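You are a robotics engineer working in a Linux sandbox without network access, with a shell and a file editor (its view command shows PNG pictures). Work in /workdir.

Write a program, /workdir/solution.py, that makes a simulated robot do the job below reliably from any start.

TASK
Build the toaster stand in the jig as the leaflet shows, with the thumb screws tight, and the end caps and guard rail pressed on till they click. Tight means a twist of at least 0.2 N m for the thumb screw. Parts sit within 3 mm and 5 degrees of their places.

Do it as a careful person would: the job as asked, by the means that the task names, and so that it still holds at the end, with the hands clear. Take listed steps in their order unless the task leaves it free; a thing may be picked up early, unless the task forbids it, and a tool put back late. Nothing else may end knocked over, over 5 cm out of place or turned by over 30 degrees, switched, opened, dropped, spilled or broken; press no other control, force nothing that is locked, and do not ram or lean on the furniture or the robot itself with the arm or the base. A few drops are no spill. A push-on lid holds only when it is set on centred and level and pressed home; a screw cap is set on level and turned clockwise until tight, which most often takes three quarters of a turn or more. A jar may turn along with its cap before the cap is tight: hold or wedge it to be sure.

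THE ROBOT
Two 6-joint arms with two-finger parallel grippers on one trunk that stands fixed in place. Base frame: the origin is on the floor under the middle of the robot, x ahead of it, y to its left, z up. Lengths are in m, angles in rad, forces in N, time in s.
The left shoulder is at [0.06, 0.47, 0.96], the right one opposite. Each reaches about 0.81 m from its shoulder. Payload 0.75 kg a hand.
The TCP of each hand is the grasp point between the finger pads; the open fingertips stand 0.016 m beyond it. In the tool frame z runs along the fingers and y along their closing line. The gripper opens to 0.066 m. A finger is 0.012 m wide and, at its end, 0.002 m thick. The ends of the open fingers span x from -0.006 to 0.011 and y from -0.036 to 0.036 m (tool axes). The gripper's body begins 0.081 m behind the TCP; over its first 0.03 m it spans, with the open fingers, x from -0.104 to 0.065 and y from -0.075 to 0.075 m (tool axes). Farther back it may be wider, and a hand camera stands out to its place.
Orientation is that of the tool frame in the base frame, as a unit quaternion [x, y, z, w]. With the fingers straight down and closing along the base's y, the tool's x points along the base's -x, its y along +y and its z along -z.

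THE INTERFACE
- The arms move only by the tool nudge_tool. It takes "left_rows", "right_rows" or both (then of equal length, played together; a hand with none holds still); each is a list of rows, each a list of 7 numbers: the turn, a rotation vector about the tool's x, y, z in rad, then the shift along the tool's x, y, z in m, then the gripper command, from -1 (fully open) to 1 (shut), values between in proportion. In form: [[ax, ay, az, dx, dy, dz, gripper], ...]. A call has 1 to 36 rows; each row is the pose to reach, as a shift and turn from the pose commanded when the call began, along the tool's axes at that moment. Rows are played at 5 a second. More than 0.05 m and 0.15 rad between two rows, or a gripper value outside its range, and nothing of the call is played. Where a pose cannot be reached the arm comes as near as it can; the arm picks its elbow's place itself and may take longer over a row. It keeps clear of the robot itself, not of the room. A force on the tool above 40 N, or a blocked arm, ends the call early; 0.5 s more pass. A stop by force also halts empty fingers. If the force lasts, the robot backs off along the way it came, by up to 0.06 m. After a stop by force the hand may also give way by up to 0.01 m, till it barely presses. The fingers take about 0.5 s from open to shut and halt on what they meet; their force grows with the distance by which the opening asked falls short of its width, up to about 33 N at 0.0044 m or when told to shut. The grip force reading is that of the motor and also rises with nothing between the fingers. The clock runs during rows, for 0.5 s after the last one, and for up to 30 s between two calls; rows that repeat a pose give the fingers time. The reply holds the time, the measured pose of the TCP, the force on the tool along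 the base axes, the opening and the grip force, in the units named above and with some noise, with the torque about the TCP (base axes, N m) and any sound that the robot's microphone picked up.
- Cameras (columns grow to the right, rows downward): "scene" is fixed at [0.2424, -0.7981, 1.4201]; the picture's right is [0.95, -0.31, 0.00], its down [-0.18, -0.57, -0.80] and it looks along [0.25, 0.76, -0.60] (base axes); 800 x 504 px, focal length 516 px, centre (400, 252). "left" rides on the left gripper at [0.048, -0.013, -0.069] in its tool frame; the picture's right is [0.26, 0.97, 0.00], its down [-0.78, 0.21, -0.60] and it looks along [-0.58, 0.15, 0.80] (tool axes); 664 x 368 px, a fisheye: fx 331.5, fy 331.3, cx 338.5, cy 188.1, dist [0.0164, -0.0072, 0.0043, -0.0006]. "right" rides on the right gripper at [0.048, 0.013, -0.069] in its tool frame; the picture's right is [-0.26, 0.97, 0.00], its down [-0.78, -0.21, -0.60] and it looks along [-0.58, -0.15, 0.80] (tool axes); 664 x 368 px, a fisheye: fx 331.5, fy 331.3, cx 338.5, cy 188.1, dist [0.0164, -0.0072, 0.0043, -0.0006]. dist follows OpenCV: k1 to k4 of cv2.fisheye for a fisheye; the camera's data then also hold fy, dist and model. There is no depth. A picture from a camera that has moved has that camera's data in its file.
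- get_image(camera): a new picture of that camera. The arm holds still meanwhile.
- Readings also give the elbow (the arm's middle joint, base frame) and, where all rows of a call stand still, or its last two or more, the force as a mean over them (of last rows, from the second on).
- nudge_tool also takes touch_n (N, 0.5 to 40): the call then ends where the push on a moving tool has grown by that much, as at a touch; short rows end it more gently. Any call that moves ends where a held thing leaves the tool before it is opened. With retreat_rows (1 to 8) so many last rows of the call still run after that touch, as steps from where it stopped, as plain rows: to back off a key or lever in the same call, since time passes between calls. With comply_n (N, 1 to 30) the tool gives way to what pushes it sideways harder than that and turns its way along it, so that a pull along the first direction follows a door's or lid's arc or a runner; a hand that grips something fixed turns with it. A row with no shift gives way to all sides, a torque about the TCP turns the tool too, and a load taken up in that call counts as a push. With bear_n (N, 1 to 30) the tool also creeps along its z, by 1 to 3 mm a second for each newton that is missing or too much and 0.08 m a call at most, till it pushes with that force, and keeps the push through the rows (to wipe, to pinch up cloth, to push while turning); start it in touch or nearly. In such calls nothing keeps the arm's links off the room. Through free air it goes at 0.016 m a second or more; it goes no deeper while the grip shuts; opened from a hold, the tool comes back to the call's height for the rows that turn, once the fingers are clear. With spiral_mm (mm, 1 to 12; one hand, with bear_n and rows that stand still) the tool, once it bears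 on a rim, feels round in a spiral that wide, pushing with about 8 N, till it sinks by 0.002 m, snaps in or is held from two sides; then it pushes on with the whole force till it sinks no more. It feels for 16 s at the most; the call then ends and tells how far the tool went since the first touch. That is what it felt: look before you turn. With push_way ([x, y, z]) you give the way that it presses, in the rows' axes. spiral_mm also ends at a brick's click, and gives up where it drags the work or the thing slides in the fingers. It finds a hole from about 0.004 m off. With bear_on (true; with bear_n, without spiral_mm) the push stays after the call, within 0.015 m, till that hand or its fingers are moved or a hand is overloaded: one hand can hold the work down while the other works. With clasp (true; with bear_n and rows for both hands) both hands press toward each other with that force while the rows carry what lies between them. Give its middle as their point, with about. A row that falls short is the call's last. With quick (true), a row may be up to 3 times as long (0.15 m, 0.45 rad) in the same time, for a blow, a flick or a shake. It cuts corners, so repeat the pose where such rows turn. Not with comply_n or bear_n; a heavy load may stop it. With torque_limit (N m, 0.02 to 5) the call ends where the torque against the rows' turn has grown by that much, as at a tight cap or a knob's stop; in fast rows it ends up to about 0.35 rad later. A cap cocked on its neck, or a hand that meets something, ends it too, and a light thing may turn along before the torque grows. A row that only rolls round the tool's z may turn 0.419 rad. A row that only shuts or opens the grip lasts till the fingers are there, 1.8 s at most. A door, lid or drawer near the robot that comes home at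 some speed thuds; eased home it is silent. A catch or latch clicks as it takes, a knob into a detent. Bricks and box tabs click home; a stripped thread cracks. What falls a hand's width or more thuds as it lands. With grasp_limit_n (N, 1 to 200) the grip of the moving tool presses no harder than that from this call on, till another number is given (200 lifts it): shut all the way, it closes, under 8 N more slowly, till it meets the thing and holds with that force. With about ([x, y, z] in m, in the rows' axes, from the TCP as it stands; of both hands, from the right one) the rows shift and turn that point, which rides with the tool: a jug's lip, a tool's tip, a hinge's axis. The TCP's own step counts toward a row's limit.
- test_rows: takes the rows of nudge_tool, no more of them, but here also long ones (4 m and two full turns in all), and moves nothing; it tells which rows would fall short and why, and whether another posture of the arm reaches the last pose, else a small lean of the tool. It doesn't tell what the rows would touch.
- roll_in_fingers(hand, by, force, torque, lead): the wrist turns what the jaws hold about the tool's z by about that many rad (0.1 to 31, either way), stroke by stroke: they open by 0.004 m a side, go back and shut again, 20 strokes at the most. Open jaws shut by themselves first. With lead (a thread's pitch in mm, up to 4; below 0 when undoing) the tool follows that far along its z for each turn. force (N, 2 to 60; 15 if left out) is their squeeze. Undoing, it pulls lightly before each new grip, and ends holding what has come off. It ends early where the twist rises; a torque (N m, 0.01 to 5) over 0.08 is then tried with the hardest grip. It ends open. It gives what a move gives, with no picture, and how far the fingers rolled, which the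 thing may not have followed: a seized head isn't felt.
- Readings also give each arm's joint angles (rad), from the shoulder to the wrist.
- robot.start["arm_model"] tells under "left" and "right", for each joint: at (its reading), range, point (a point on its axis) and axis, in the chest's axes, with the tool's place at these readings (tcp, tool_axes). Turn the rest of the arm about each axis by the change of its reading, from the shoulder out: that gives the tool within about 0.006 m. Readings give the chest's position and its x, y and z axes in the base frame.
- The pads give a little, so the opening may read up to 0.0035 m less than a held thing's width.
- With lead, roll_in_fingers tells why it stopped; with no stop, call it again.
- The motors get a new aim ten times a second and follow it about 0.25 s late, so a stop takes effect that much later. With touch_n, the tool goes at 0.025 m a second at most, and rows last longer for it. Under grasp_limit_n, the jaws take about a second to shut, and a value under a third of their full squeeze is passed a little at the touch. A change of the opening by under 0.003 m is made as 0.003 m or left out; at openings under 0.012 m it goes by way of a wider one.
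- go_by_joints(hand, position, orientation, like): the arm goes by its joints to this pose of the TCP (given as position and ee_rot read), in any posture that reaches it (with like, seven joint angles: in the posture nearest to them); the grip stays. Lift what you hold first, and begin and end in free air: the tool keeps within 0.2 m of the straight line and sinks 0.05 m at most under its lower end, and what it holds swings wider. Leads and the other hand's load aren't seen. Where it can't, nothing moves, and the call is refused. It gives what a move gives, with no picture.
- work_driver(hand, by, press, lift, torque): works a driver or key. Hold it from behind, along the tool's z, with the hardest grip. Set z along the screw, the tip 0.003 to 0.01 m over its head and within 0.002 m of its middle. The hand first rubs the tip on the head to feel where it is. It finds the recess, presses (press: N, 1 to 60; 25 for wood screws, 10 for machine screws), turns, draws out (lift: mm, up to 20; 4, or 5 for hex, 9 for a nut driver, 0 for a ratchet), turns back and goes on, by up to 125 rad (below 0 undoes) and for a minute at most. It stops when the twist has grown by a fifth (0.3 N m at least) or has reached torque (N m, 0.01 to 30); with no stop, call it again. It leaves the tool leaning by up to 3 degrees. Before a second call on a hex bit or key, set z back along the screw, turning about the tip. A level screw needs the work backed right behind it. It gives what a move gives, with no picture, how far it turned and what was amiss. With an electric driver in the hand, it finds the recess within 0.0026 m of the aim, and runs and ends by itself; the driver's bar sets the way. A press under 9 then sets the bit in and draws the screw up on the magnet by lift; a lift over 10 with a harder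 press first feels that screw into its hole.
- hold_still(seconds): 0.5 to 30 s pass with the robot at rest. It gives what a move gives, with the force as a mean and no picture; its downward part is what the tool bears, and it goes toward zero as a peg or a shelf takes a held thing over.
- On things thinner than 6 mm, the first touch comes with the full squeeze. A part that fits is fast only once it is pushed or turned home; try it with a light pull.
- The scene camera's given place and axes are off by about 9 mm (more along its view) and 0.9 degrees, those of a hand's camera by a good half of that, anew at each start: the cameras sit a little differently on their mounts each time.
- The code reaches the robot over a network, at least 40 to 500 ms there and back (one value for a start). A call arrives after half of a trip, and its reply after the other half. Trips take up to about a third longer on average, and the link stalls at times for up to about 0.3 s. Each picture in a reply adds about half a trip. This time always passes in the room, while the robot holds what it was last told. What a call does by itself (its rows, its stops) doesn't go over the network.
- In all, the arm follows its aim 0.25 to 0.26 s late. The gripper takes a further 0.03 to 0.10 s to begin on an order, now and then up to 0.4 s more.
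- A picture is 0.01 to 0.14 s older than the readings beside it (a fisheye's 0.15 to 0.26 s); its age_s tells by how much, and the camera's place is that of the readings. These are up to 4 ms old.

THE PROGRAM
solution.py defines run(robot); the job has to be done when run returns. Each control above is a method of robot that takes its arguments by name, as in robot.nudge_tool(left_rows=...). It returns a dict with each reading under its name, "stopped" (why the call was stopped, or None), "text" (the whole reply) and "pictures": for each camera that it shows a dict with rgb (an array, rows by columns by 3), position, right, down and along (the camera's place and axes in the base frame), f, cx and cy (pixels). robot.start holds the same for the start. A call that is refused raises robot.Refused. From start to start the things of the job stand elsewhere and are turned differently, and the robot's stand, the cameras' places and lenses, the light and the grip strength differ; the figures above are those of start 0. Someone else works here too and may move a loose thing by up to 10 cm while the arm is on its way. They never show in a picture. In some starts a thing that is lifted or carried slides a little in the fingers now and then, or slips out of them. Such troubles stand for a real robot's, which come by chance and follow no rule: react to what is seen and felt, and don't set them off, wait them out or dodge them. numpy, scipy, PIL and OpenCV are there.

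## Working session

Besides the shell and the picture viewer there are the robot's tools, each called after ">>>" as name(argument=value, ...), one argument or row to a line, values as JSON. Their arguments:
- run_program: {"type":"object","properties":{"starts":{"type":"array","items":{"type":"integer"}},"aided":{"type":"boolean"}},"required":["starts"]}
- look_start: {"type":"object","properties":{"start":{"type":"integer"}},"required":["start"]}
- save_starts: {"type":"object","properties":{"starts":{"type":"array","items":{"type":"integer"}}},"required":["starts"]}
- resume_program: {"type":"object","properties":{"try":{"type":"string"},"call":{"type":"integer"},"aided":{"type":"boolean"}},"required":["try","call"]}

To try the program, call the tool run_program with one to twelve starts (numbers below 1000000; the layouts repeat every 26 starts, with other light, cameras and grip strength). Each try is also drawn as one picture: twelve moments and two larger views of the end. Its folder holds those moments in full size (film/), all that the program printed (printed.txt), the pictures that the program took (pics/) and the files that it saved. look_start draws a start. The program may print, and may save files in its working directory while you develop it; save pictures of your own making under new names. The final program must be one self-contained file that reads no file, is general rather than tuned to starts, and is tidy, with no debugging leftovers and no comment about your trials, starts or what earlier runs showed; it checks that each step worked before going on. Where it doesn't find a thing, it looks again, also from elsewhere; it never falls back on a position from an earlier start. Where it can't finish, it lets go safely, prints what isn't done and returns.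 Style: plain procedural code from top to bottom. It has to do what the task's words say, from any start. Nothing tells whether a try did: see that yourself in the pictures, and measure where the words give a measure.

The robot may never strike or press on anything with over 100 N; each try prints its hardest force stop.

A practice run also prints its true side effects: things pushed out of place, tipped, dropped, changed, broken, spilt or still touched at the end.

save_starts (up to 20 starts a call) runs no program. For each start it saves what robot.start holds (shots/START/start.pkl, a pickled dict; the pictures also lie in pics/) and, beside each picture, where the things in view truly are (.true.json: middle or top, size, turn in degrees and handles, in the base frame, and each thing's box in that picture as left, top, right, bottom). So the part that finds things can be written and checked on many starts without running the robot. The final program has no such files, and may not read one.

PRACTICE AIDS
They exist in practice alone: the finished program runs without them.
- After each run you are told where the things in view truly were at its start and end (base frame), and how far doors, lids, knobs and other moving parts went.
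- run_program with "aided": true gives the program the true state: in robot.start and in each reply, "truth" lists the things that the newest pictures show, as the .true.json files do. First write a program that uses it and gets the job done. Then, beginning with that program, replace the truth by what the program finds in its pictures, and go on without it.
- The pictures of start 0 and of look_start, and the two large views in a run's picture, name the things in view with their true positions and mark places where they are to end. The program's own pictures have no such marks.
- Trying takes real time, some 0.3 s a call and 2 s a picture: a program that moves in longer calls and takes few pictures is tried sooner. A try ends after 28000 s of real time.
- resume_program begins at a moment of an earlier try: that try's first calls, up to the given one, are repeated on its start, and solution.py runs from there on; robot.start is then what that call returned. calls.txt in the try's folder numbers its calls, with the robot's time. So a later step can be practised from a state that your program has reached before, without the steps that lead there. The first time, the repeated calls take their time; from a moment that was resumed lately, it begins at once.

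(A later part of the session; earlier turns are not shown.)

```bash
cd /workdir; cat src/g_move.py src/h_look.py; cat devx.py
```

```text
# ---------------------------------------------------------------- moving
# A joint sags under weight and trails its aim by a band of friction; the aims allow for both.

SAG = np.array([0, 2.4, 2.5, 12, 4, 0]) * 1e-3
SOFTNESS = np.array([10, 5, 6, 30, 15, 30]) * 1e-3
BAND, BAND_PER_WEIGHT = np.array([2, 4.5, 6, 2.5, 3, 2.8]) * 1e-3, np.array([0, 1.2, 0, 0, 0, 0]) * 1e-3


class Trouble(Exception):
    """A step has not gone as planned."""


def grip_for(opening):
    return float(np.clip(1 - opening / 0.033, -1, 1))


def torques_from(links, force, point):
    return (np.cross(point[..., None, :] - links.points, force[..., None, :]) * links.axes).sum(-1)


def sag_and_band(arm, q):
    links = chain(arm, q, arm.shoulder)
    own = weight_torques(links, 0.0)
    load = 0 * own
    if arm.held:
        middle = (links.tool @ arm.held.pose @ np.append(arm.held.form.centre, 1))[..., :3]
        load = torques_from(links, -9.81 * load_of(arm) * Z, middle)
    return SAG * own + SOFTNESS * load, BAND + BAND_PER_WEIGHT * np.abs(own + load)


def aims_for(arm, path):
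    sags, bands = sag_and_band(arm, np.vstack([arm.q, path]))
    lead, before, aims = np.clip(arm.aim + sags[0] - arm.q, -bands[0], bands[0]), arm.q, []
    for q, sag, band in zip(path, sags[1:], bands[1:]):
        lead, before = np.clip(lead + 25 * (q - before), -band, band), q
        aims.append(q - sag + lead)
    return np.array(aims)


def paced(arm, corners, speed=1.0, wary=False):
    """Joint angles row by row along straight pieces, starting and ending gently; if wary, slower near things."""
    fine = np.vstack([corners[0]] + [joint_line(a, b, 0.002) for a, b in zip(corners, corners[1:])])
    if wary:
        speed = speed * np.clip(np.repeat(arm_gap(arm, fine[1::8]), 8)[:len(fine) - 1] / FAR, 0.3, 1)
    tools = chain(arm, fine, arm.shoulder).tool
    shifts = np.linalg.norm(np.diff(tools[:, :3, 3], axis=0), axis=1)
    turns = np.linalg.norm(rotvec_of(tools[1:, :3, :3] @ np.swapaxes(tools[:-1, :3, :3], 1, 2)), axis=1)
    effort = np.maximum.reduce([shifts / 0.04, turns / 0.11, np.abs(np.diff(fine, axis=0)).max(1) / 0.18]) / speed
    effort = np.concatenate([[0], np.cumsum(effort + 1e-9)])
    pace = np.ones(int(effort[-1]) + 2)
    pace[[0, -1]] = 0.5
    at = np.cumsum(pace) / pace.sum() * effort[-1]
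    return np.column_stack([np.interp(at, effort, joint) for joint in fine.T])


def rows_to(arm, aims, quick):
    """Rows for the first aims that fit into one call, and the aims that are left; long steps are halved."""
    aims, most = np.vstack([arm.aim, aims]), 2.5 if quick else 1
    for _ in range(6):
        tools = chain(arm, aims, arm.shoulder).tool
        steps = inverse(tools[:-1]) @ tools[1:]
        long = np.linalg.norm(steps[:, :3, 3], axis=1) > 0.048 * most
        long |= np.linalg.norm(rotvec_of(steps[:, :3, :3]), axis=1) > 0.135 * most
        if not long.any():
            break
        at = np.nonzero(long)[0]
        aims = np.insert(aims, at + 1, (aims[at] + aims[at + 1]) / 2, 0)
    local = inverse(tools[0]) @ tools[1:37]
    rows = np.column_stack([rotvec_of(local[:, :3, :3]), local[:, :3, 3], np.full(len(local), arm.grip)])
    rows = rows[np.cumsum(np.linalg.norm(rows[:, :3], axis=1) > 2.2) == 0]
    return rows, aims[1:len(rows) + 1], aims[len(rows) + 1:]


def play(arm, aims, free=True, **options):
    """Send the aims. After a move through free air, where the joints came to rest shows what the aim truly is."""
    for _ in range(20):
        rows, sent, aims = rows_to(arm, aims, options.get("quick"))
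        expected = arm.q
        for aim, sag, band in zip(sent, *sag_and_band(arm, sent)):
            expected = np.clip(expected, aim + sag - band, aim + sag + band)
        try:
            reply = world.robot.nudge_tool(**{arm.name + "_rows": rows.tolist()}, **options)
        except world.robot.Refused as refusal:
            raise Trouble(f"a move was refused: {refusal}") from None
        take_reading(reply)
        world.clicks += any(line.startswith("heard") and ("snap" in line or "click" in line) for line in reply["text"].splitlines())
        arm.aim = arm.q.copy() if reply["stopped"] else sent[-1]
        if reply["stopped"]:
            break
        if not len(aims):
            arm.aim = arm.aim + 0.6 * free * (arm.q - expected)
            break
    for each in world.arms.values():
        if each.held and (each.opening < 0.3 * each.width - MM or each is arm and "left the tool" in str(reply["stopped"])):
            forget(each.held)
            each.held = None
            raise Trouble("it has slipped out of the fingers")
    return reply


def follow(arm, path, **options):
    aims = aims_for(arm, np.array(path))
    return play(arm, np.vstack([aims, aims[-1]]), **options)


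def straight(A, B, pitch=0.004):
    """Poses on the straight way from one to another."""
    step = step_between(A, B)
    count = int(max(norm(step[3:]), 0.15 * norm(step[:3])) / pitch) + 1
    return np.array([moved(A, step * (k + 1) / count) for k in range(count)])


def glide(arm, *poses, speed=0.4, start=None, **options):
    """Move the tool in straight lines through the poses; False if the move was stopped."""
    corners = [arm.pose if start is None else start, *poses]
    path = [paced(arm, readings_for(arm, [A, *straight(A, B)]), speed) for A, B in zip(corners, poses)]
    return not follow(arm, np.vstack(path), **options)["stopped"]


def set_grip(arm, grip):
    arm.grip = grip
    play(arm, np.array([arm.aim]), free=False)


def off_target(arm, target, points, way):
    """How far some points of the tool are from where the target wants them: across a way at most, and along it."""
    miss = carry(arm.pose, points) - carry(target, points)
    along = miss @ way
    return np.linalg.norm(miss - along[:, None] * way, axis=1).max(), along.mean()


def bring(arm, target, points, way, tolerance, tries=4):
    """Come to a pose along a way, again and again until some points of the tool are near enough to their places."""
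    if off_target(arm, target, points, way)[0] > 0.025:
        raise Trouble("things are not where they were")
    for attempt in range(tries):
        run_up = [shifted(target, -0.004 * way)] if attempt or abs(off_target(arm, target, points, way)[1]) < 0.003 else []
        if not glide(arm, *run_up, target):
            return False
        across, along = off_target(arm, target, points, way)
        trace("bring", across / MM, along / MM)  #D
        if across < tolerance * (1 + 0.2 * attempt) and abs(along) < 2 * MM:
            break
    return True


def travel(arm, q, tries=((0.025, 400),)):
    """Go to these joint angles clear of everything; each try names the room wanted and the patience in planning."""
    for wanted, patience in tries:
        corners = route(arm, q, wanted, patience)
        if corners is not None:
            return not follow(arm, paced(arm, [arm.q, *corners], 1 - load_of(arm), wary=True))["stopped"]
    trace("no route")  #D
    return False


# ---------------------------------------------------------------- looking

WIDE_OPEN = 0.066


def viewpoints(arm, target, near, far, lowest, count):
    """Poses of the hand from which its camera has the target above or between its fingers."""
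    height = RANDOM.uniform(np.sin(lowest), 1, count)
    around = RANDOM.uniform(0, 2 * np.pi, count)
    ways = -np.column_stack([np.sqrt(1 - height ** 2) * np.cos(around), np.sqrt(1 - height ** 2) * np.sin(around), height])
    across = unit(np.cross(ways, RANDOM.normal(size=(count, 3))))
    axes = np.stack([across, np.cross(ways, across), ways], -1)
    off_centre = RANDOM.normal(size=(count, 3)) * (0.08, 0.12, 0) + (-0.2, 0, 0)
    cameras = np.tile(np.eye(4), (count, 1, 1))
    cameras[:, :3, :3] = axes @ Rotation.from_rotvec(off_centre).as_matrix()
    cameras[:, :3, 3] = target - ways * RANDOM.uniform(near, far, (count, 1))
    return cameras @ inverse(world.cameras[arm.name].pose), cameras[:, :3, 3], ways


def in_sight(arm, tools, points):
    """For poses of the open hand, the share of some points that are in its camera's picture and clear of its fingers."""
    camera = world.cameras[arm.name].pose
    local = (points - tools[:, None, :3, 3]) @ tools[:, :3, :3]
    fingers = gather([(FINGER_HULLS[side], pose((0, side * 0.4875 * WIDE_OPEN, 0))) for side in SIDES])
    clear = ~hidden(camera[:3, 3], local.reshape(-1, 3), fingers, 3 * MM).reshape(local.shape[:2])
    ahead = carry(inverse(camera), local)
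    return (clear & (abs(ahead[..., :2]) < ahead[..., 2:] * (1, 0.5)).all(-1)).mean(1)


def go_to_see(arm, points, near, far, seen_from=(), lowest=35 * DEG):
    """Take the hand to where its camera sees these points well, from another side than before, and open it."""
    points = np.atleast_2d(points)
    target = points.mean(0)
    tools, eyes, ways = viewpoints(arm, target, near, far, lowest, 4000)
    q = readings_for(arm, tools)
    merit = -1.2 * joint_span(q, arm.q) - 0.5 * np.linalg.norm(eyes - target, axis=1) / far - 0.3 * ways[:, 2]
    for eye in seen_from:
        merit -= 1.2 * ramp(np.arccos(np.clip(ways @ unit(target - eye), -1, 1)), 50 * DEG, 0) * (norm(target - eye) < 1.3 * far)
    usable = np.nonzero((leeway(q) > 0.12) & (q[:, 2] > 0.8))[0]
    if len(usable):
        merit[usable] += 3 * in_sight(arm, tools[usable], points)
        usable = usable[np.argsort(-merit[usable])][:150]
        usable = usable[arm_gap(arm, q[usable], WIDE_OPEN) >= 0.03][:40]
    pieces = gather([(form, T) for form, T in obstacles([arm.held], walls=False)] + hulls_of(other_arm(arm)))
    for k in usable:
        merit[k] -= 3 * hidden(eyes[k], points, pieces, -1.5 * MM).mean()
    arrived = any(travel(arm, q[k]) for k in sorted(usable, key=lambda k: -merit[k])[:4])
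    if arrived and arm.grip > -1:
        set_grip(arm, -1.0)
    return arrived


def orange_spots(view):
    """The orange blobs that have about the size of a socket: their pixels, places on the table and sizes."""
    mask = (tone_maps(view, 0)[TONES.index("orange")] > 50).astype(np.uint8)
    _, _, stats, centres = cv2.connectedComponentsWithStats(cv2.morphologyEx(mask, cv2.MORPH_CLOSE, np.ones((5, 5))))
    spots = []
    for centre, area in zip(centres[1:], stats[1:, 4]):
        ray = rays_of(view, centre)[0]
        distance = (TABLE + SOCKETS[0, 2] - view.pose[2, 3]) / min(ray[2], -1e-3)
        size = np.sqrt(area) / view.focal[0] * distance
        if area >= 40 and 0.014 < size < 0.06:
            spots.append(Record(pixel=centre, point=view.pose[:3, 3] + distance * ray, size=size))
    return spots


def take_sockets(view, jig):
    """Take a picture's orange blobs for the jig's sockets, the likeliest pair first; gives how many are taken."""
    refresh(view)
    pairs, taken = list(itertools.product(orange_spots(view), range(4))), 0
    while pairs:
        options, moves = [], rates_between(jig, world.cameras[view.camera])
        for spot, k in pairs:
            point, across = carry(jig.pose, SOCKETS[k]), any_axes(rays_of(view, spot.pixel)[0])[:, :2].T
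            rates, miss = across @ (step_at(jig.pose[:3, 3], point) @ moves)[3:], across @ (view.pose[:3, 3] - point)
            noise = np.eye(2) * np.interp(spot.size, (0.018, 0.032), (0.011, 0.004)) ** 2
            options.append((miss @ np.linalg.solve(rates @ world.spread @ rates.T + noise, miss), spot, k, rates, miss, noise))
        surprise, spot, k, *lesson = min(options, key=lambda option: option[0])
        if surprise > 12:
            break
        learn(*lesson)
        refresh(view)
        pairs, taken = [pair for pair in pairs if pair[0] is not spot and pair[1] != k], taken + 1
    return taken


def jig_from(views):
    """The jig's rough pose from its orange sockets, or None if fewer than three show."""
    spots = [spot.point for view in views for spot in orange_spots(view)]
    if len(spots) < 3:
        return None
    spots = np.array(spots) * (1, 1, 0)
    best, found = 0, None
    for yaw in np.arange(-90, 90, 3) * DEG:
        corners = SOCKETS * (1, 1, 0) @ turn(yaw * Z).T
        for middle in (spots[:, None] - corners).reshape(-1, 3):
            near = np.exp(-(cdist(spots, middle + corners) / 0.04) ** 2)
            if np.sort(near.max(0))[1] > 0.3 and near.sum() + 2 * near.max(0).sum() > best:
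                best = near.sum() + 2 * near.max(0).sum()
                middle = middle + np.average(spots[:, None] - corners - middle, (0, 1), near + 1e-9)
                found = pose(middle + TABLE * Z, turn(yaw * Z))
    return found


def park(arm):
    rest = readings_for(arm, pose((0.27, -0.5 * arm.sign, 1.1), np.diag([-1.0, 1, -1])))
    return joint_span(arm.q, rest) < 0.03 or travel(arm, rest, tries=((0.025, 400), (0.013, 1200), (0.006, 2400)))


def views_of(arm, points, count, near, far, before=(), lowest=35 * DEG, fit=True):
    """Pictures of some points from other sides than before; what is known already is fitted to each."""
    views = []
    for _ in range(count):
        if go_to_see(arm, points, near, far, [view.pose[:3, 3] for view in (*before, *views)], lowest):
            views.append(look(arm.name) if fit else picture_of(arm.name))
    return views
# dev helpers, exec'd after final.py
import pickle,time,sys,json
np.set_printoptions(precision=3,suppress=True,linewidth=200)
class Rec:
    def __init__(s,robot,out='calls.pkl'):
        s.r=robot;s.start=robot.start;s.Refused=robot.Refused;s.f=open(out,'wb');s.n=0;s.truth=robot.start.get('truth');s.put(('start',{},dict(robot.start)))
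    def put(s,x): pickle.dump(x,s.f);s.f.flush()
    def __getattr__(s,k):
        def f(**kw):
            s.n+=1;Rec.beat=time.time()
            r=getattr(s.r,k)(**kw);s.put((k,kw,dict(r)));s.last=r;Rec.beat=time.time()
            if r.get('stopped') or 'heard' in r.get('text',''): trace('!!',k,r.get('stopped'),[l for l in r['text'].split('\n') if 'heard' in l])
            if r.get('truth'): s.truth=r['truth']
            return r
        return f
def load_calls(run):
    f=open(run if run.endswith('pkl') else f'/workdir/runs/{run}/calls.pkl','rb');out=[]
    while True:
        try: out.append(pickle.load(f))
        except EOFError: return out
def notes(r): return [l for l in r['text'].split('\n') if not any(k in l for k in('_position','_ee_rot','force:','_torque','_opening','angles','_elbow','chest','time:','allow'))]
def rz(a): return turn(Z*a*DEG)
def tool(az=0,tilt=0,roll=0): return rz(az)@turn(-Y*tilt*DEG)@np.diag([-1.,1,-1])@rz(-roll)
def truth_things(truth):
    ts=truth['things'] if isinstance(truth,dict) else truth
    return ts
def shots_truth(s):
    out={}
    for c in ('scene','left','right'):
        for t in json.load(open(f'/workdir/shots/{s%26}/pics/000_{c}.true.json'))['things']: out[(t['name'],tuple(t['centre']))]=t
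    return sorted(out.values(),key=lambda t:(t['name'],t['centre'][1]))
def init_truth(ts,small=True):
    sp=size_of((.05,.05,.5),(.5,.5,.2));tr=size_of((.05,.05,1),(3,3,.1))
    by=lambda n:[t for t in ts if t['name']==n]
    t=by('assembly jig')[0];jig=add_thing('jig',pose((*t['centre'][:2],.74),rz(t['yaw']%180-90)),size_of((.01,.01,.3),(.3,.3,.05)))
    fs=sorted(by('side frame'),key=lambda t:-t['centre'][1])
    add_thing('frame tray',pose((*fs[0]['centre'][:2],.74),rz(fs[0]['yaw']-90)),tr)
    for t in fs: add_thing('frame',pose((*t['centre'][:2],.7484),rz(t['yaw']-90))@pose((0,-.009,0)),size_of(.5,(.5,.5,.2)))
    for t in by('cross brace'): add_thing('brace',pose(t['centre'],rz(t['yaw'])),size_of((.3,.3+t['tilt'],.5),.5))
    t=by('steel shelf')[0];add_thing('shelf tray',pose((*t['centre'][:2],.74),rz(t['yaw'])),tr)
    add_thing('shelf',pose((*t['centre'][:2],.7605),rz(t['yaw']+90))@pose((.0065,0,0)),sp)
    for t in by('guard rail'): add_thing('rail',pose((*t['centre'][:2],.7485),rz(t['yaw'])),size_of(1,.5))
    c=by('end cap')+by('thumb screw')
    tray=add_thing('small tray',jig.pose@pose((-.242,0,0)),size_of((.05,.05,3),(10,15,.1)))
    if small:
        for t in by('utensil hook'):
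            if t['tilt']<5: add_thing('hook',pose(t['centre'],rz(t['yaw']+90))@pose((.014,0,.015)),size_of(2,1))
        for t in by('thumb screw'):
            if t['tilt']<5: add_thing('screw',pose(t['centre'])@pose((0,0,-.0075)),size_of(1,1))
        for t in by('end cap'):
            if t['tilt']<5: add_thing('cap',pose(t['centre'],rz(t['yaw']+90))@pose((0,0,-.0095)),size_of(1,1))
    world.walls=[(shape([box(300,0,140,260,0,330,'plain')]),jig.pose.copy())]
def overlay(view,things=None,sc=1.4,hands=False,text=''):
    im=np.ascontiguousarray((255*(view.rgb[:,:,::-1]/255.)**.7).astype(np.uint8));im=cv2.resize(im,None,fx=sc,fy=sc,interpolation=cv2.INTER_CUBIC)
    hul=thing_hulls()
    L=[outline(view,t.form,place(t),hul,view.hulls,5) for t in (things or world.things)]
    if view.camera in world.arms: L+=[outline(view,FINGER_LINES[s],finger_place(world.arms[view.camera],s),spacing=6) for s in SIDES]
    for l in L:
        for u,r in zip(l.pixels,l.rim): cv2.circle(im,(int((u[0]+.5)*sc*4-2),int((u[1]+.5)*sc*4-2)),3,(0,255,0) if r else (0,0,255),-1,cv2.LINE_AA,2)
    if hands:
        for a in world.arms.values():
            if a.name!=view.camera:
                for b in arm_balls(a,true_links(a),a.opening):
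                    u=pixels_of(view,b[:3]);d=b[:3]-view.pose[:3,3]
                    if d@view.pose[:3,2]>.02: cv2.circle(im,(int(u[0]*sc),int(u[1]*sc)),int(b[3]/norm(d)*view.focal[0]*sc),(255,128,0),1,cv2.LINE_AA)
    cv2.putText(im,text,(5,20),0,.6,(255,0,255),2)
    return im
def sheet(ims,out='/workdir/v/c.png',cols=2):
    ims=[cv2.resize(i,(int(ims[0].shape[0]*i.shape[1]/i.shape[0]),ims[0].shape[0])) if i.shape!=ims[0].shape else i for i in ims];w=max(i.shape[1] for i in ims)
    ims=[np.pad(i,((0,0),(0,w-i.shape[1]),(0,0))) for i in ims]
    while len(ims)%cols: ims.append(ims[0]*0)
    cv2.imwrite(out,np.vstack([np.hstack(ims[i:i+cols]) for i in range(0,len(ims),cols)]))
def errs(a):
    e=a.errors;return f'off {e[:6]/DEG} give {e[6:12]/DEG} shift {e[12:15]/MM} drift {e[15:18]/DEG} {e[18:]/MM}'
def which_start():
    import os,re
    return int(re.search(r'start(\d+)',os.getcwd()).group(1))

def watchdog(seconds,idle=900):
    import threading,faulthandler
    t0=time.time()
    def w():
        while True:
            time.sleep(2)
            if time.time()-t0>seconds or time.time()-Rec.beat>idle:
                print('WATCHDOG',time.time()-t0,flush=True);faulthandler.dump_traceback(file=sys.__stderr__);os._exit(3)
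    Rec.beat=time.time();threading.Thread(target=w,daemon=True).start()

# ---- logging, snapshots, checkpoints
import os
def _f(x):
    if isinstance(x,(float,np.floating)): return '%.2f'%x if abs(x)<10 else '%.1f'%x
    if isinstance(x,np.ndarray): return '['+' '.join('%.1f'%v for v in x.ravel())+']'
    if isinstance(x,(tuple,list)): return '('+' '.join(map(_f,x))+')'
    return str(x)
T0=time.time();LOG=None
def trace(*a):
    global LOG
    if LOG is None: LOG=open('log.txt','w')
    r=world.robot;LOG.write('%d %.0f/%.0f %s\n'%(getattr(r,'n',0),time.time()-T0,time.process_time(),' '.join(map(_f,a))));LOG.flush()
def snap(view):
    n=getattr(world.robot,'n',0);os.makedirs('snap',exist_ok=True)
    cv2.imwrite('snap/%d.jpg'%n,overlay(view,text=str(n)),[cv2.IMWRITE_JPEG_QUALITY,88]);return ''
def in_hand_text(arm):
    t=arm.held;G=inverse(t.pose)
    if not hasattr(t,'G0') or t.G0[0] is not arm: t.G0=(arm,t.pose.copy())
    s=step_at(t.G0[1][:3,3],np.array([.003,0,.006]))@step_between(t.G0[1],t.pose);return _f(np.r_[s[:3]/DEG,s[3:]/MM])+' op %.1f'%(arm.opening/MM)
def grip_text(g,P):
    T=P@g.tool;z=T[:3,2];return '%s t%.0f az%.0f m%.0f %s'%(g.arm.name[0],np.arccos(-z[2])/DEG,np.arctan2(z[1],z[0])/DEG,g.margin/MM,np.round(g.tool[:3,3]/MM).astype(int))
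def plan_text(th,p):
    return '%s %.2f %s -> %s %s'%(p.way,p.cost,grip_text(p.first,place(th)),grip_text(p.last,p.to.pose),getattr(getattr(p.to,'seat',None),'name',''))
def _forms(): return {**{('F',k):v for k,v in FORMS.items()},('R',):world.robot}
def mark_point(label=''):
    r=world.robot
    if not isinstance(r,Rec): return
    ids={id(v):k for k,v in _forms().items()}
    class P(pickle.Pickler):
        def persistent_id(s,o): return ids.get(id(o))
    os.makedirs('ck',exist_ok=True);rd=world.reading;world.reading={k:v for k,v in rd.items() if k!='pictures'}
    with open('ck/%d.pkl'%r.n,'wb') as f: P(f).dump(vars(world))
    trace('CK',label)
def resume(robot,run,call):
    fs=_forms();fs[('R',)]=robot
    class U(pickle.Unpickler):
        def persistent_load(s,k): return fs[tuple(k)]
    vars(world).update(U(open(f'/workdir/runs/{run}/ck/{call}.pkl','rb')).load())
    for t in world.things: vars(t).setdefault("moves",0);vars(t).setdefault("combed",0)
    vars(world).setdefault("hints",[])
    if robot is not None: robot.n=call
def DEBUG(kind,e,good): trace('find',kind,'*' if good else '-',middle_of(FORMS[kind],e.pose)*1000,'tilt',np.arccos(e.pose[2,2])/DEG,'fit',e.fit,'hue',e.hue,'n',e.count)

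def rd(arm,label=''):
    r=world.reading;n=arm.name
    trace(label,'p',arm.pose[:3,3]*1000,'F',np.array(r.get(n+'_mean force',r[n+'_force'])),'T*10',np.array(r[n+'_wrist_torque'])*10,'op',arm.opening*1000,'ff',r[n+'_finger_force'],'lag',(arm.aim-arm.q)*1000)
def dev_build(kinds):
    for kind in kinds:
        if not any(seat.kind == kind for seat in world.seats): world.seats += seats_for(kind)
        skip=[];seats=[s for s in world.seats if s.kind==kind]
        for _ in range(COUNTS[kind]+1):
            for s in seats:
                if s.thing and s.name not in skip:
                    trace('DONE',s.name,fasten(s));skip.append(s.name)
            free=[s for s in seats if not s.thing and s.name not in skip]
            if not free: break
            if not move_parts(kind,free if kind=="hook" else free[:1]):
                trace('FAILED',free[0].name);print('FAILED',free[0].name);skip.append(free[0].name)
                for arm in world.arms.values():
                    if arm.held:
                        try: set_aside(arm)
                        except Trouble as t:
                            trace('set aside',t)
                            if arm.held: return
                if kind in('frame','shelf'): return
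                if kind=='hook': break
    return True
_CALLS={}
def replay(run,ck,upto,kind=None,fit=True):
    """offline: resume checkpoint, replay readings, gather views (landmarks fitted)"""
    resume(None,run,ck)
    if run not in _CALLS: _CALLS.clear();_CALLS[run]=load_calls(run)
    C=_CALLS[run];views={}
    for i in range(ck+1,upto+1):
        k,kw,r=C[i]
        if k=='get_image':
            v=picture_of(kw['camera'],r);views[i]=v
            if fit: measure_things(v,[t for t in landmarks() if t.kind!=kind or t.done])
        else: take_reading(r)
    return views
```

```bash
cd /workdir; cat t63.py; echo ------; cat t64.py; echo ------; cat t65.py; echo -----; cat L.sh; cat sub.py; cat mkfull.sh; cat lg.py
```

```text
# offline: fine rail search.  RUN ck a b
import sys
exec(open('/workdir/final.py').read());exec(open('/workdir/devx.py').read())
def trace(*a): pass
def rail_slip(thing,T,k):
    roll=step_at(carry(thing.parent.pose,PADS),T[:3,3])@np.append(T[:3,0],np.zeros(3))
    tool = place(thing.parent)
    M = step_at(carry(tool, PADS), T[:3, 3]) @ both(tool[:3, :3])
    return k*k*(M@size_of((1.2,3.5,1.2),(2.5,0.8,2.5))@M.T+np.outer(roll,roll)*(5*DEG)**2)
def fine(sights,spread,count):
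    values, vectors = np.linalg.eigh(spread);root = vectors * np.sqrt(np.maximum(values, 0))
    steps=RANDOM.normal(size=(count,6))@root.T
    def score(steps,blur):
        out=0
        for view,line in sights:
            layer = np.round(np.arctan2(line.normal[:, 1], line.normal[:, 0]) / (np.pi / 8)).astype(int) % 8
            px=line.pixels.astype(np.float32)+np.tensordot(steps.astype(np.float32),line.motion.astype(np.float32),(1,2))
            out=out+look_up(edge_maps,view,blur,layer,px).sum(1)
        return out
    s=np.concatenate([score(p,2) for p in np.array_split(steps,count//2000)])
    return steps[np.argsort(-s)]
def case(run,ck,a,b,show=False):
    V=replay(run,ck,b,'rail');V={i:v for i,v in V.items() if i>=a}
    th=things_of('rail')[0];T=place(th);views=list(V.values());others=[v for v in views if v.camera!=th.parent.name]
    for rep in range(2):
        t=time.process_time()
        sights=[(v,outline(v,th.form,T,thing_hulls(),v.hulls,8)) for v in others];sights=[s for s in sights if len(s[1].index)]
        steps=fine(sights,rail_slip(th,T,1),30000);t1=time.process_time()-t
        fits=[fit_near(th,views,moved(T,s),rail_slip(th,T,.2)) for s in steps[:6]]
        best=max(fits,key=lambda e:e.merit)
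        print(run,a,'pts',sum(len(l.index) for _,l in sights),'fits',np.round([e.fit for e in fits],2),best.count,np.round(step_between(T,best.pose)*np.repeat([1/DEG,1/MM],3),1),'tips',np.round((carry(best.pose,tips_of('rail'))-carry(T,tips_of('rail')))/MM,1).ravel(),'%.1f %.1f s'%(t1,time.process_time()-t))
    if show:
        th.pose=inverse(place(th.parent))@best.pose;ims=[]
        for i,v in V.items():
            f=lay_on([v],th.form,best.pose,slack_of(th,best.pose,.4),thing_hulls(th))
            im=overlay(v,[th,things_of('shelf')[0]],sc=4)
            for tip in carry(best.pose,tips_of('rail')):
                u=pixels_of(v,tip+.012*Z)
                if in_picture(v,u) and v.camera!=th.parent.name:
                    m=np.clip(u*4,(170,170),(664*4-170,368*4-170)).astype(int);c=im[m[1]-170:m[1]+170,m[0]-170:m[0]+170].copy();cv2.putText(c,'%d y%+d f%.2f'%(i,np.sign(tip[1]-best.pose[1,3]),f[2]),(5,20),0,.6,(255,0,255),2);ims.append(c)
        sheet(ims[:15],cols=5)
if __name__=='__main__': case(sys.argv[1],*map(int,sys.argv[2:5]),True)
------
# gather rail gauge views from many runs -> v/rail_views.pkl
import sys,re,glob
exec(open('/workdir/final.py').read());exec(open('/workdir/devx.py').read())
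def trace(*a): pass
out=[]
for run in ['038_start122','038_start124','038_start127','038_start120','038_start114','035_start96','035_start101','035_start99','035_start100','035_start102','035_start94','035_start98']:
    L=open(f'runs/{run}/log.txt').read().split('\n');k=[i for i,l in enumerate(L) if 'PLAN rail' in l and 'guard' in l]
    h=next(i for i in range(k[0],len(L)) if 'CK hover' in L[i]);ck=int(L[h].split()[0])
    e=next((i for i in range(h,len(L)) if ' bring ' in L[i]),len(L)-2);b=int(L[e].split()[0])-1
    V=replay(run,ck,b,'rail');th=things_of('rail')[0];arm=th.parent
    out.append(dict(run=run,views=V,T=place(th),tool=arm.pose,hand=arm.name,blockers=thing_hulls(th),shelf=place(things_of('shelf')[0]),ck=ck,b=b));print(run,ck,b,len(V),flush=True)
pickle.dump(out,open('v/rail_views.pkl','wb'))
------
exec(open('/workdir/final.py').read());exec(open('/workdir/devx.py').read())
D=pickle.load(open('v/rail_views.pkl','rb'));c=[]
for d in D:
    for i,v in d['views'].items():
        if v.camera==d['hand']: continue
        for tip in carry(d['T'],tips_of('rail')):
            p=tip+.008*Z;u=pixels_of(v,p);w=p-v.pose[:3,3]
            if in_picture(v,u,25) and not hidden(v.pose[:3,3],p[None],v.hulls,2*MM)[0] and abs(unit(w)[2])<.75: c.append((norm(w),d['run'][9:],i,v,u))
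c.sort(key=lambda x:x[0]);ims=[]
for dist,r,i,v,u in c[:15]:
    s=8*dist/.11;M=np.array([[s,0,170-s*u[0]],[0,s,170-s*u[1]]]);im=cv2.warpAffine((255*(v.rgb[:,:,::-1]/255.)**.7).astype(np.uint8),M*[[.6,.6,1],[.6,.6,1]]+[[0,0,.4*s*u[0]],[0,0,.4*s*u[1]]],(340,340),flags=cv2.INTER_CUBIC)
    cv2.putText(im,'%s %d %.0fmm'%(r,i,dist*1000),(5,20),0,.6,(255,0,255),2);k=.6*s*331/dist*.006;cv2.line(im,(10,330),(10+int(k),330),(0,0,255),3);ims.append(im)
sheet(ims,cols=5)
-----
#!/bin/bash
# L.sh RUN from to [extra grep -v pattern]
awk -v a=$2 -v b=$3 '$1>=a && $1<=b' /workdir/runs/$1/log.txt | grep -v -E "bring|find | CK |doubt|${4:-@@@}" | sed -E 's/^([0-9]+) [0-9]+\/[0-9]+/\1/; s/ cross brace//; s/ thumb screw//' | cut -c1-${W:-125}
def sub(f,a,b):
    f='/workdir/src/'+f+('' if f.endswith('.py') else '.py');s=open(f).read();assert s.count(a)==1,(f,a,s.count(a));open(f,'w').write(s.replace(a,b))
def cut(f,a,b,new=''):
    """replace from marker a up to (not including) marker b"""
    f='/workdir/src/'+f+('' if f.endswith('.py') else '.py');s=open(f).read();assert s.count(a)==1,(f,a,s.count(a));i=s.index(a);j=s.index(b,i+1) if b else len(s);open(f,'w').write(s[:i]+new+s[j:])
#!/bin/sh
# self-contained dev build (logs + checkpoints) as solution.py
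cd /workdir; python build.py; cat final.py devx.py > solution.py
printf '\njob=run\ndef run(robot):\n    watchdog(12000);job(Rec(robot))\n' >> solution.py
# lg.py RUN n1 n2 ... (or RUN:n) : sheet of snaps
import sys,cv2,numpy as np
run=None;ims=[]
for a in sys.argv[1:]:
    if 'start' in a: run=a;continue
    ims.append(cv2.imread(f'/workdir/runs/{run}/snap/{a}.jpg'))
n=len(ims);size=(830,460) if n<=2 else (700,388) if n<=4 else (560,310)
ims=[cv2.resize(i,size,interpolation=cv2.INTER_AREA) for i in ims if i is not None]
c=2 if len(ims)<=4 else 3
while len(ims)%c: ims.append(ims[0]*0)
cv2.imwrite('/workdir/v/c.png',np.vstack([np.hstack(ims[i:i+c]) for i in range(0,len(ims),c)]))
```

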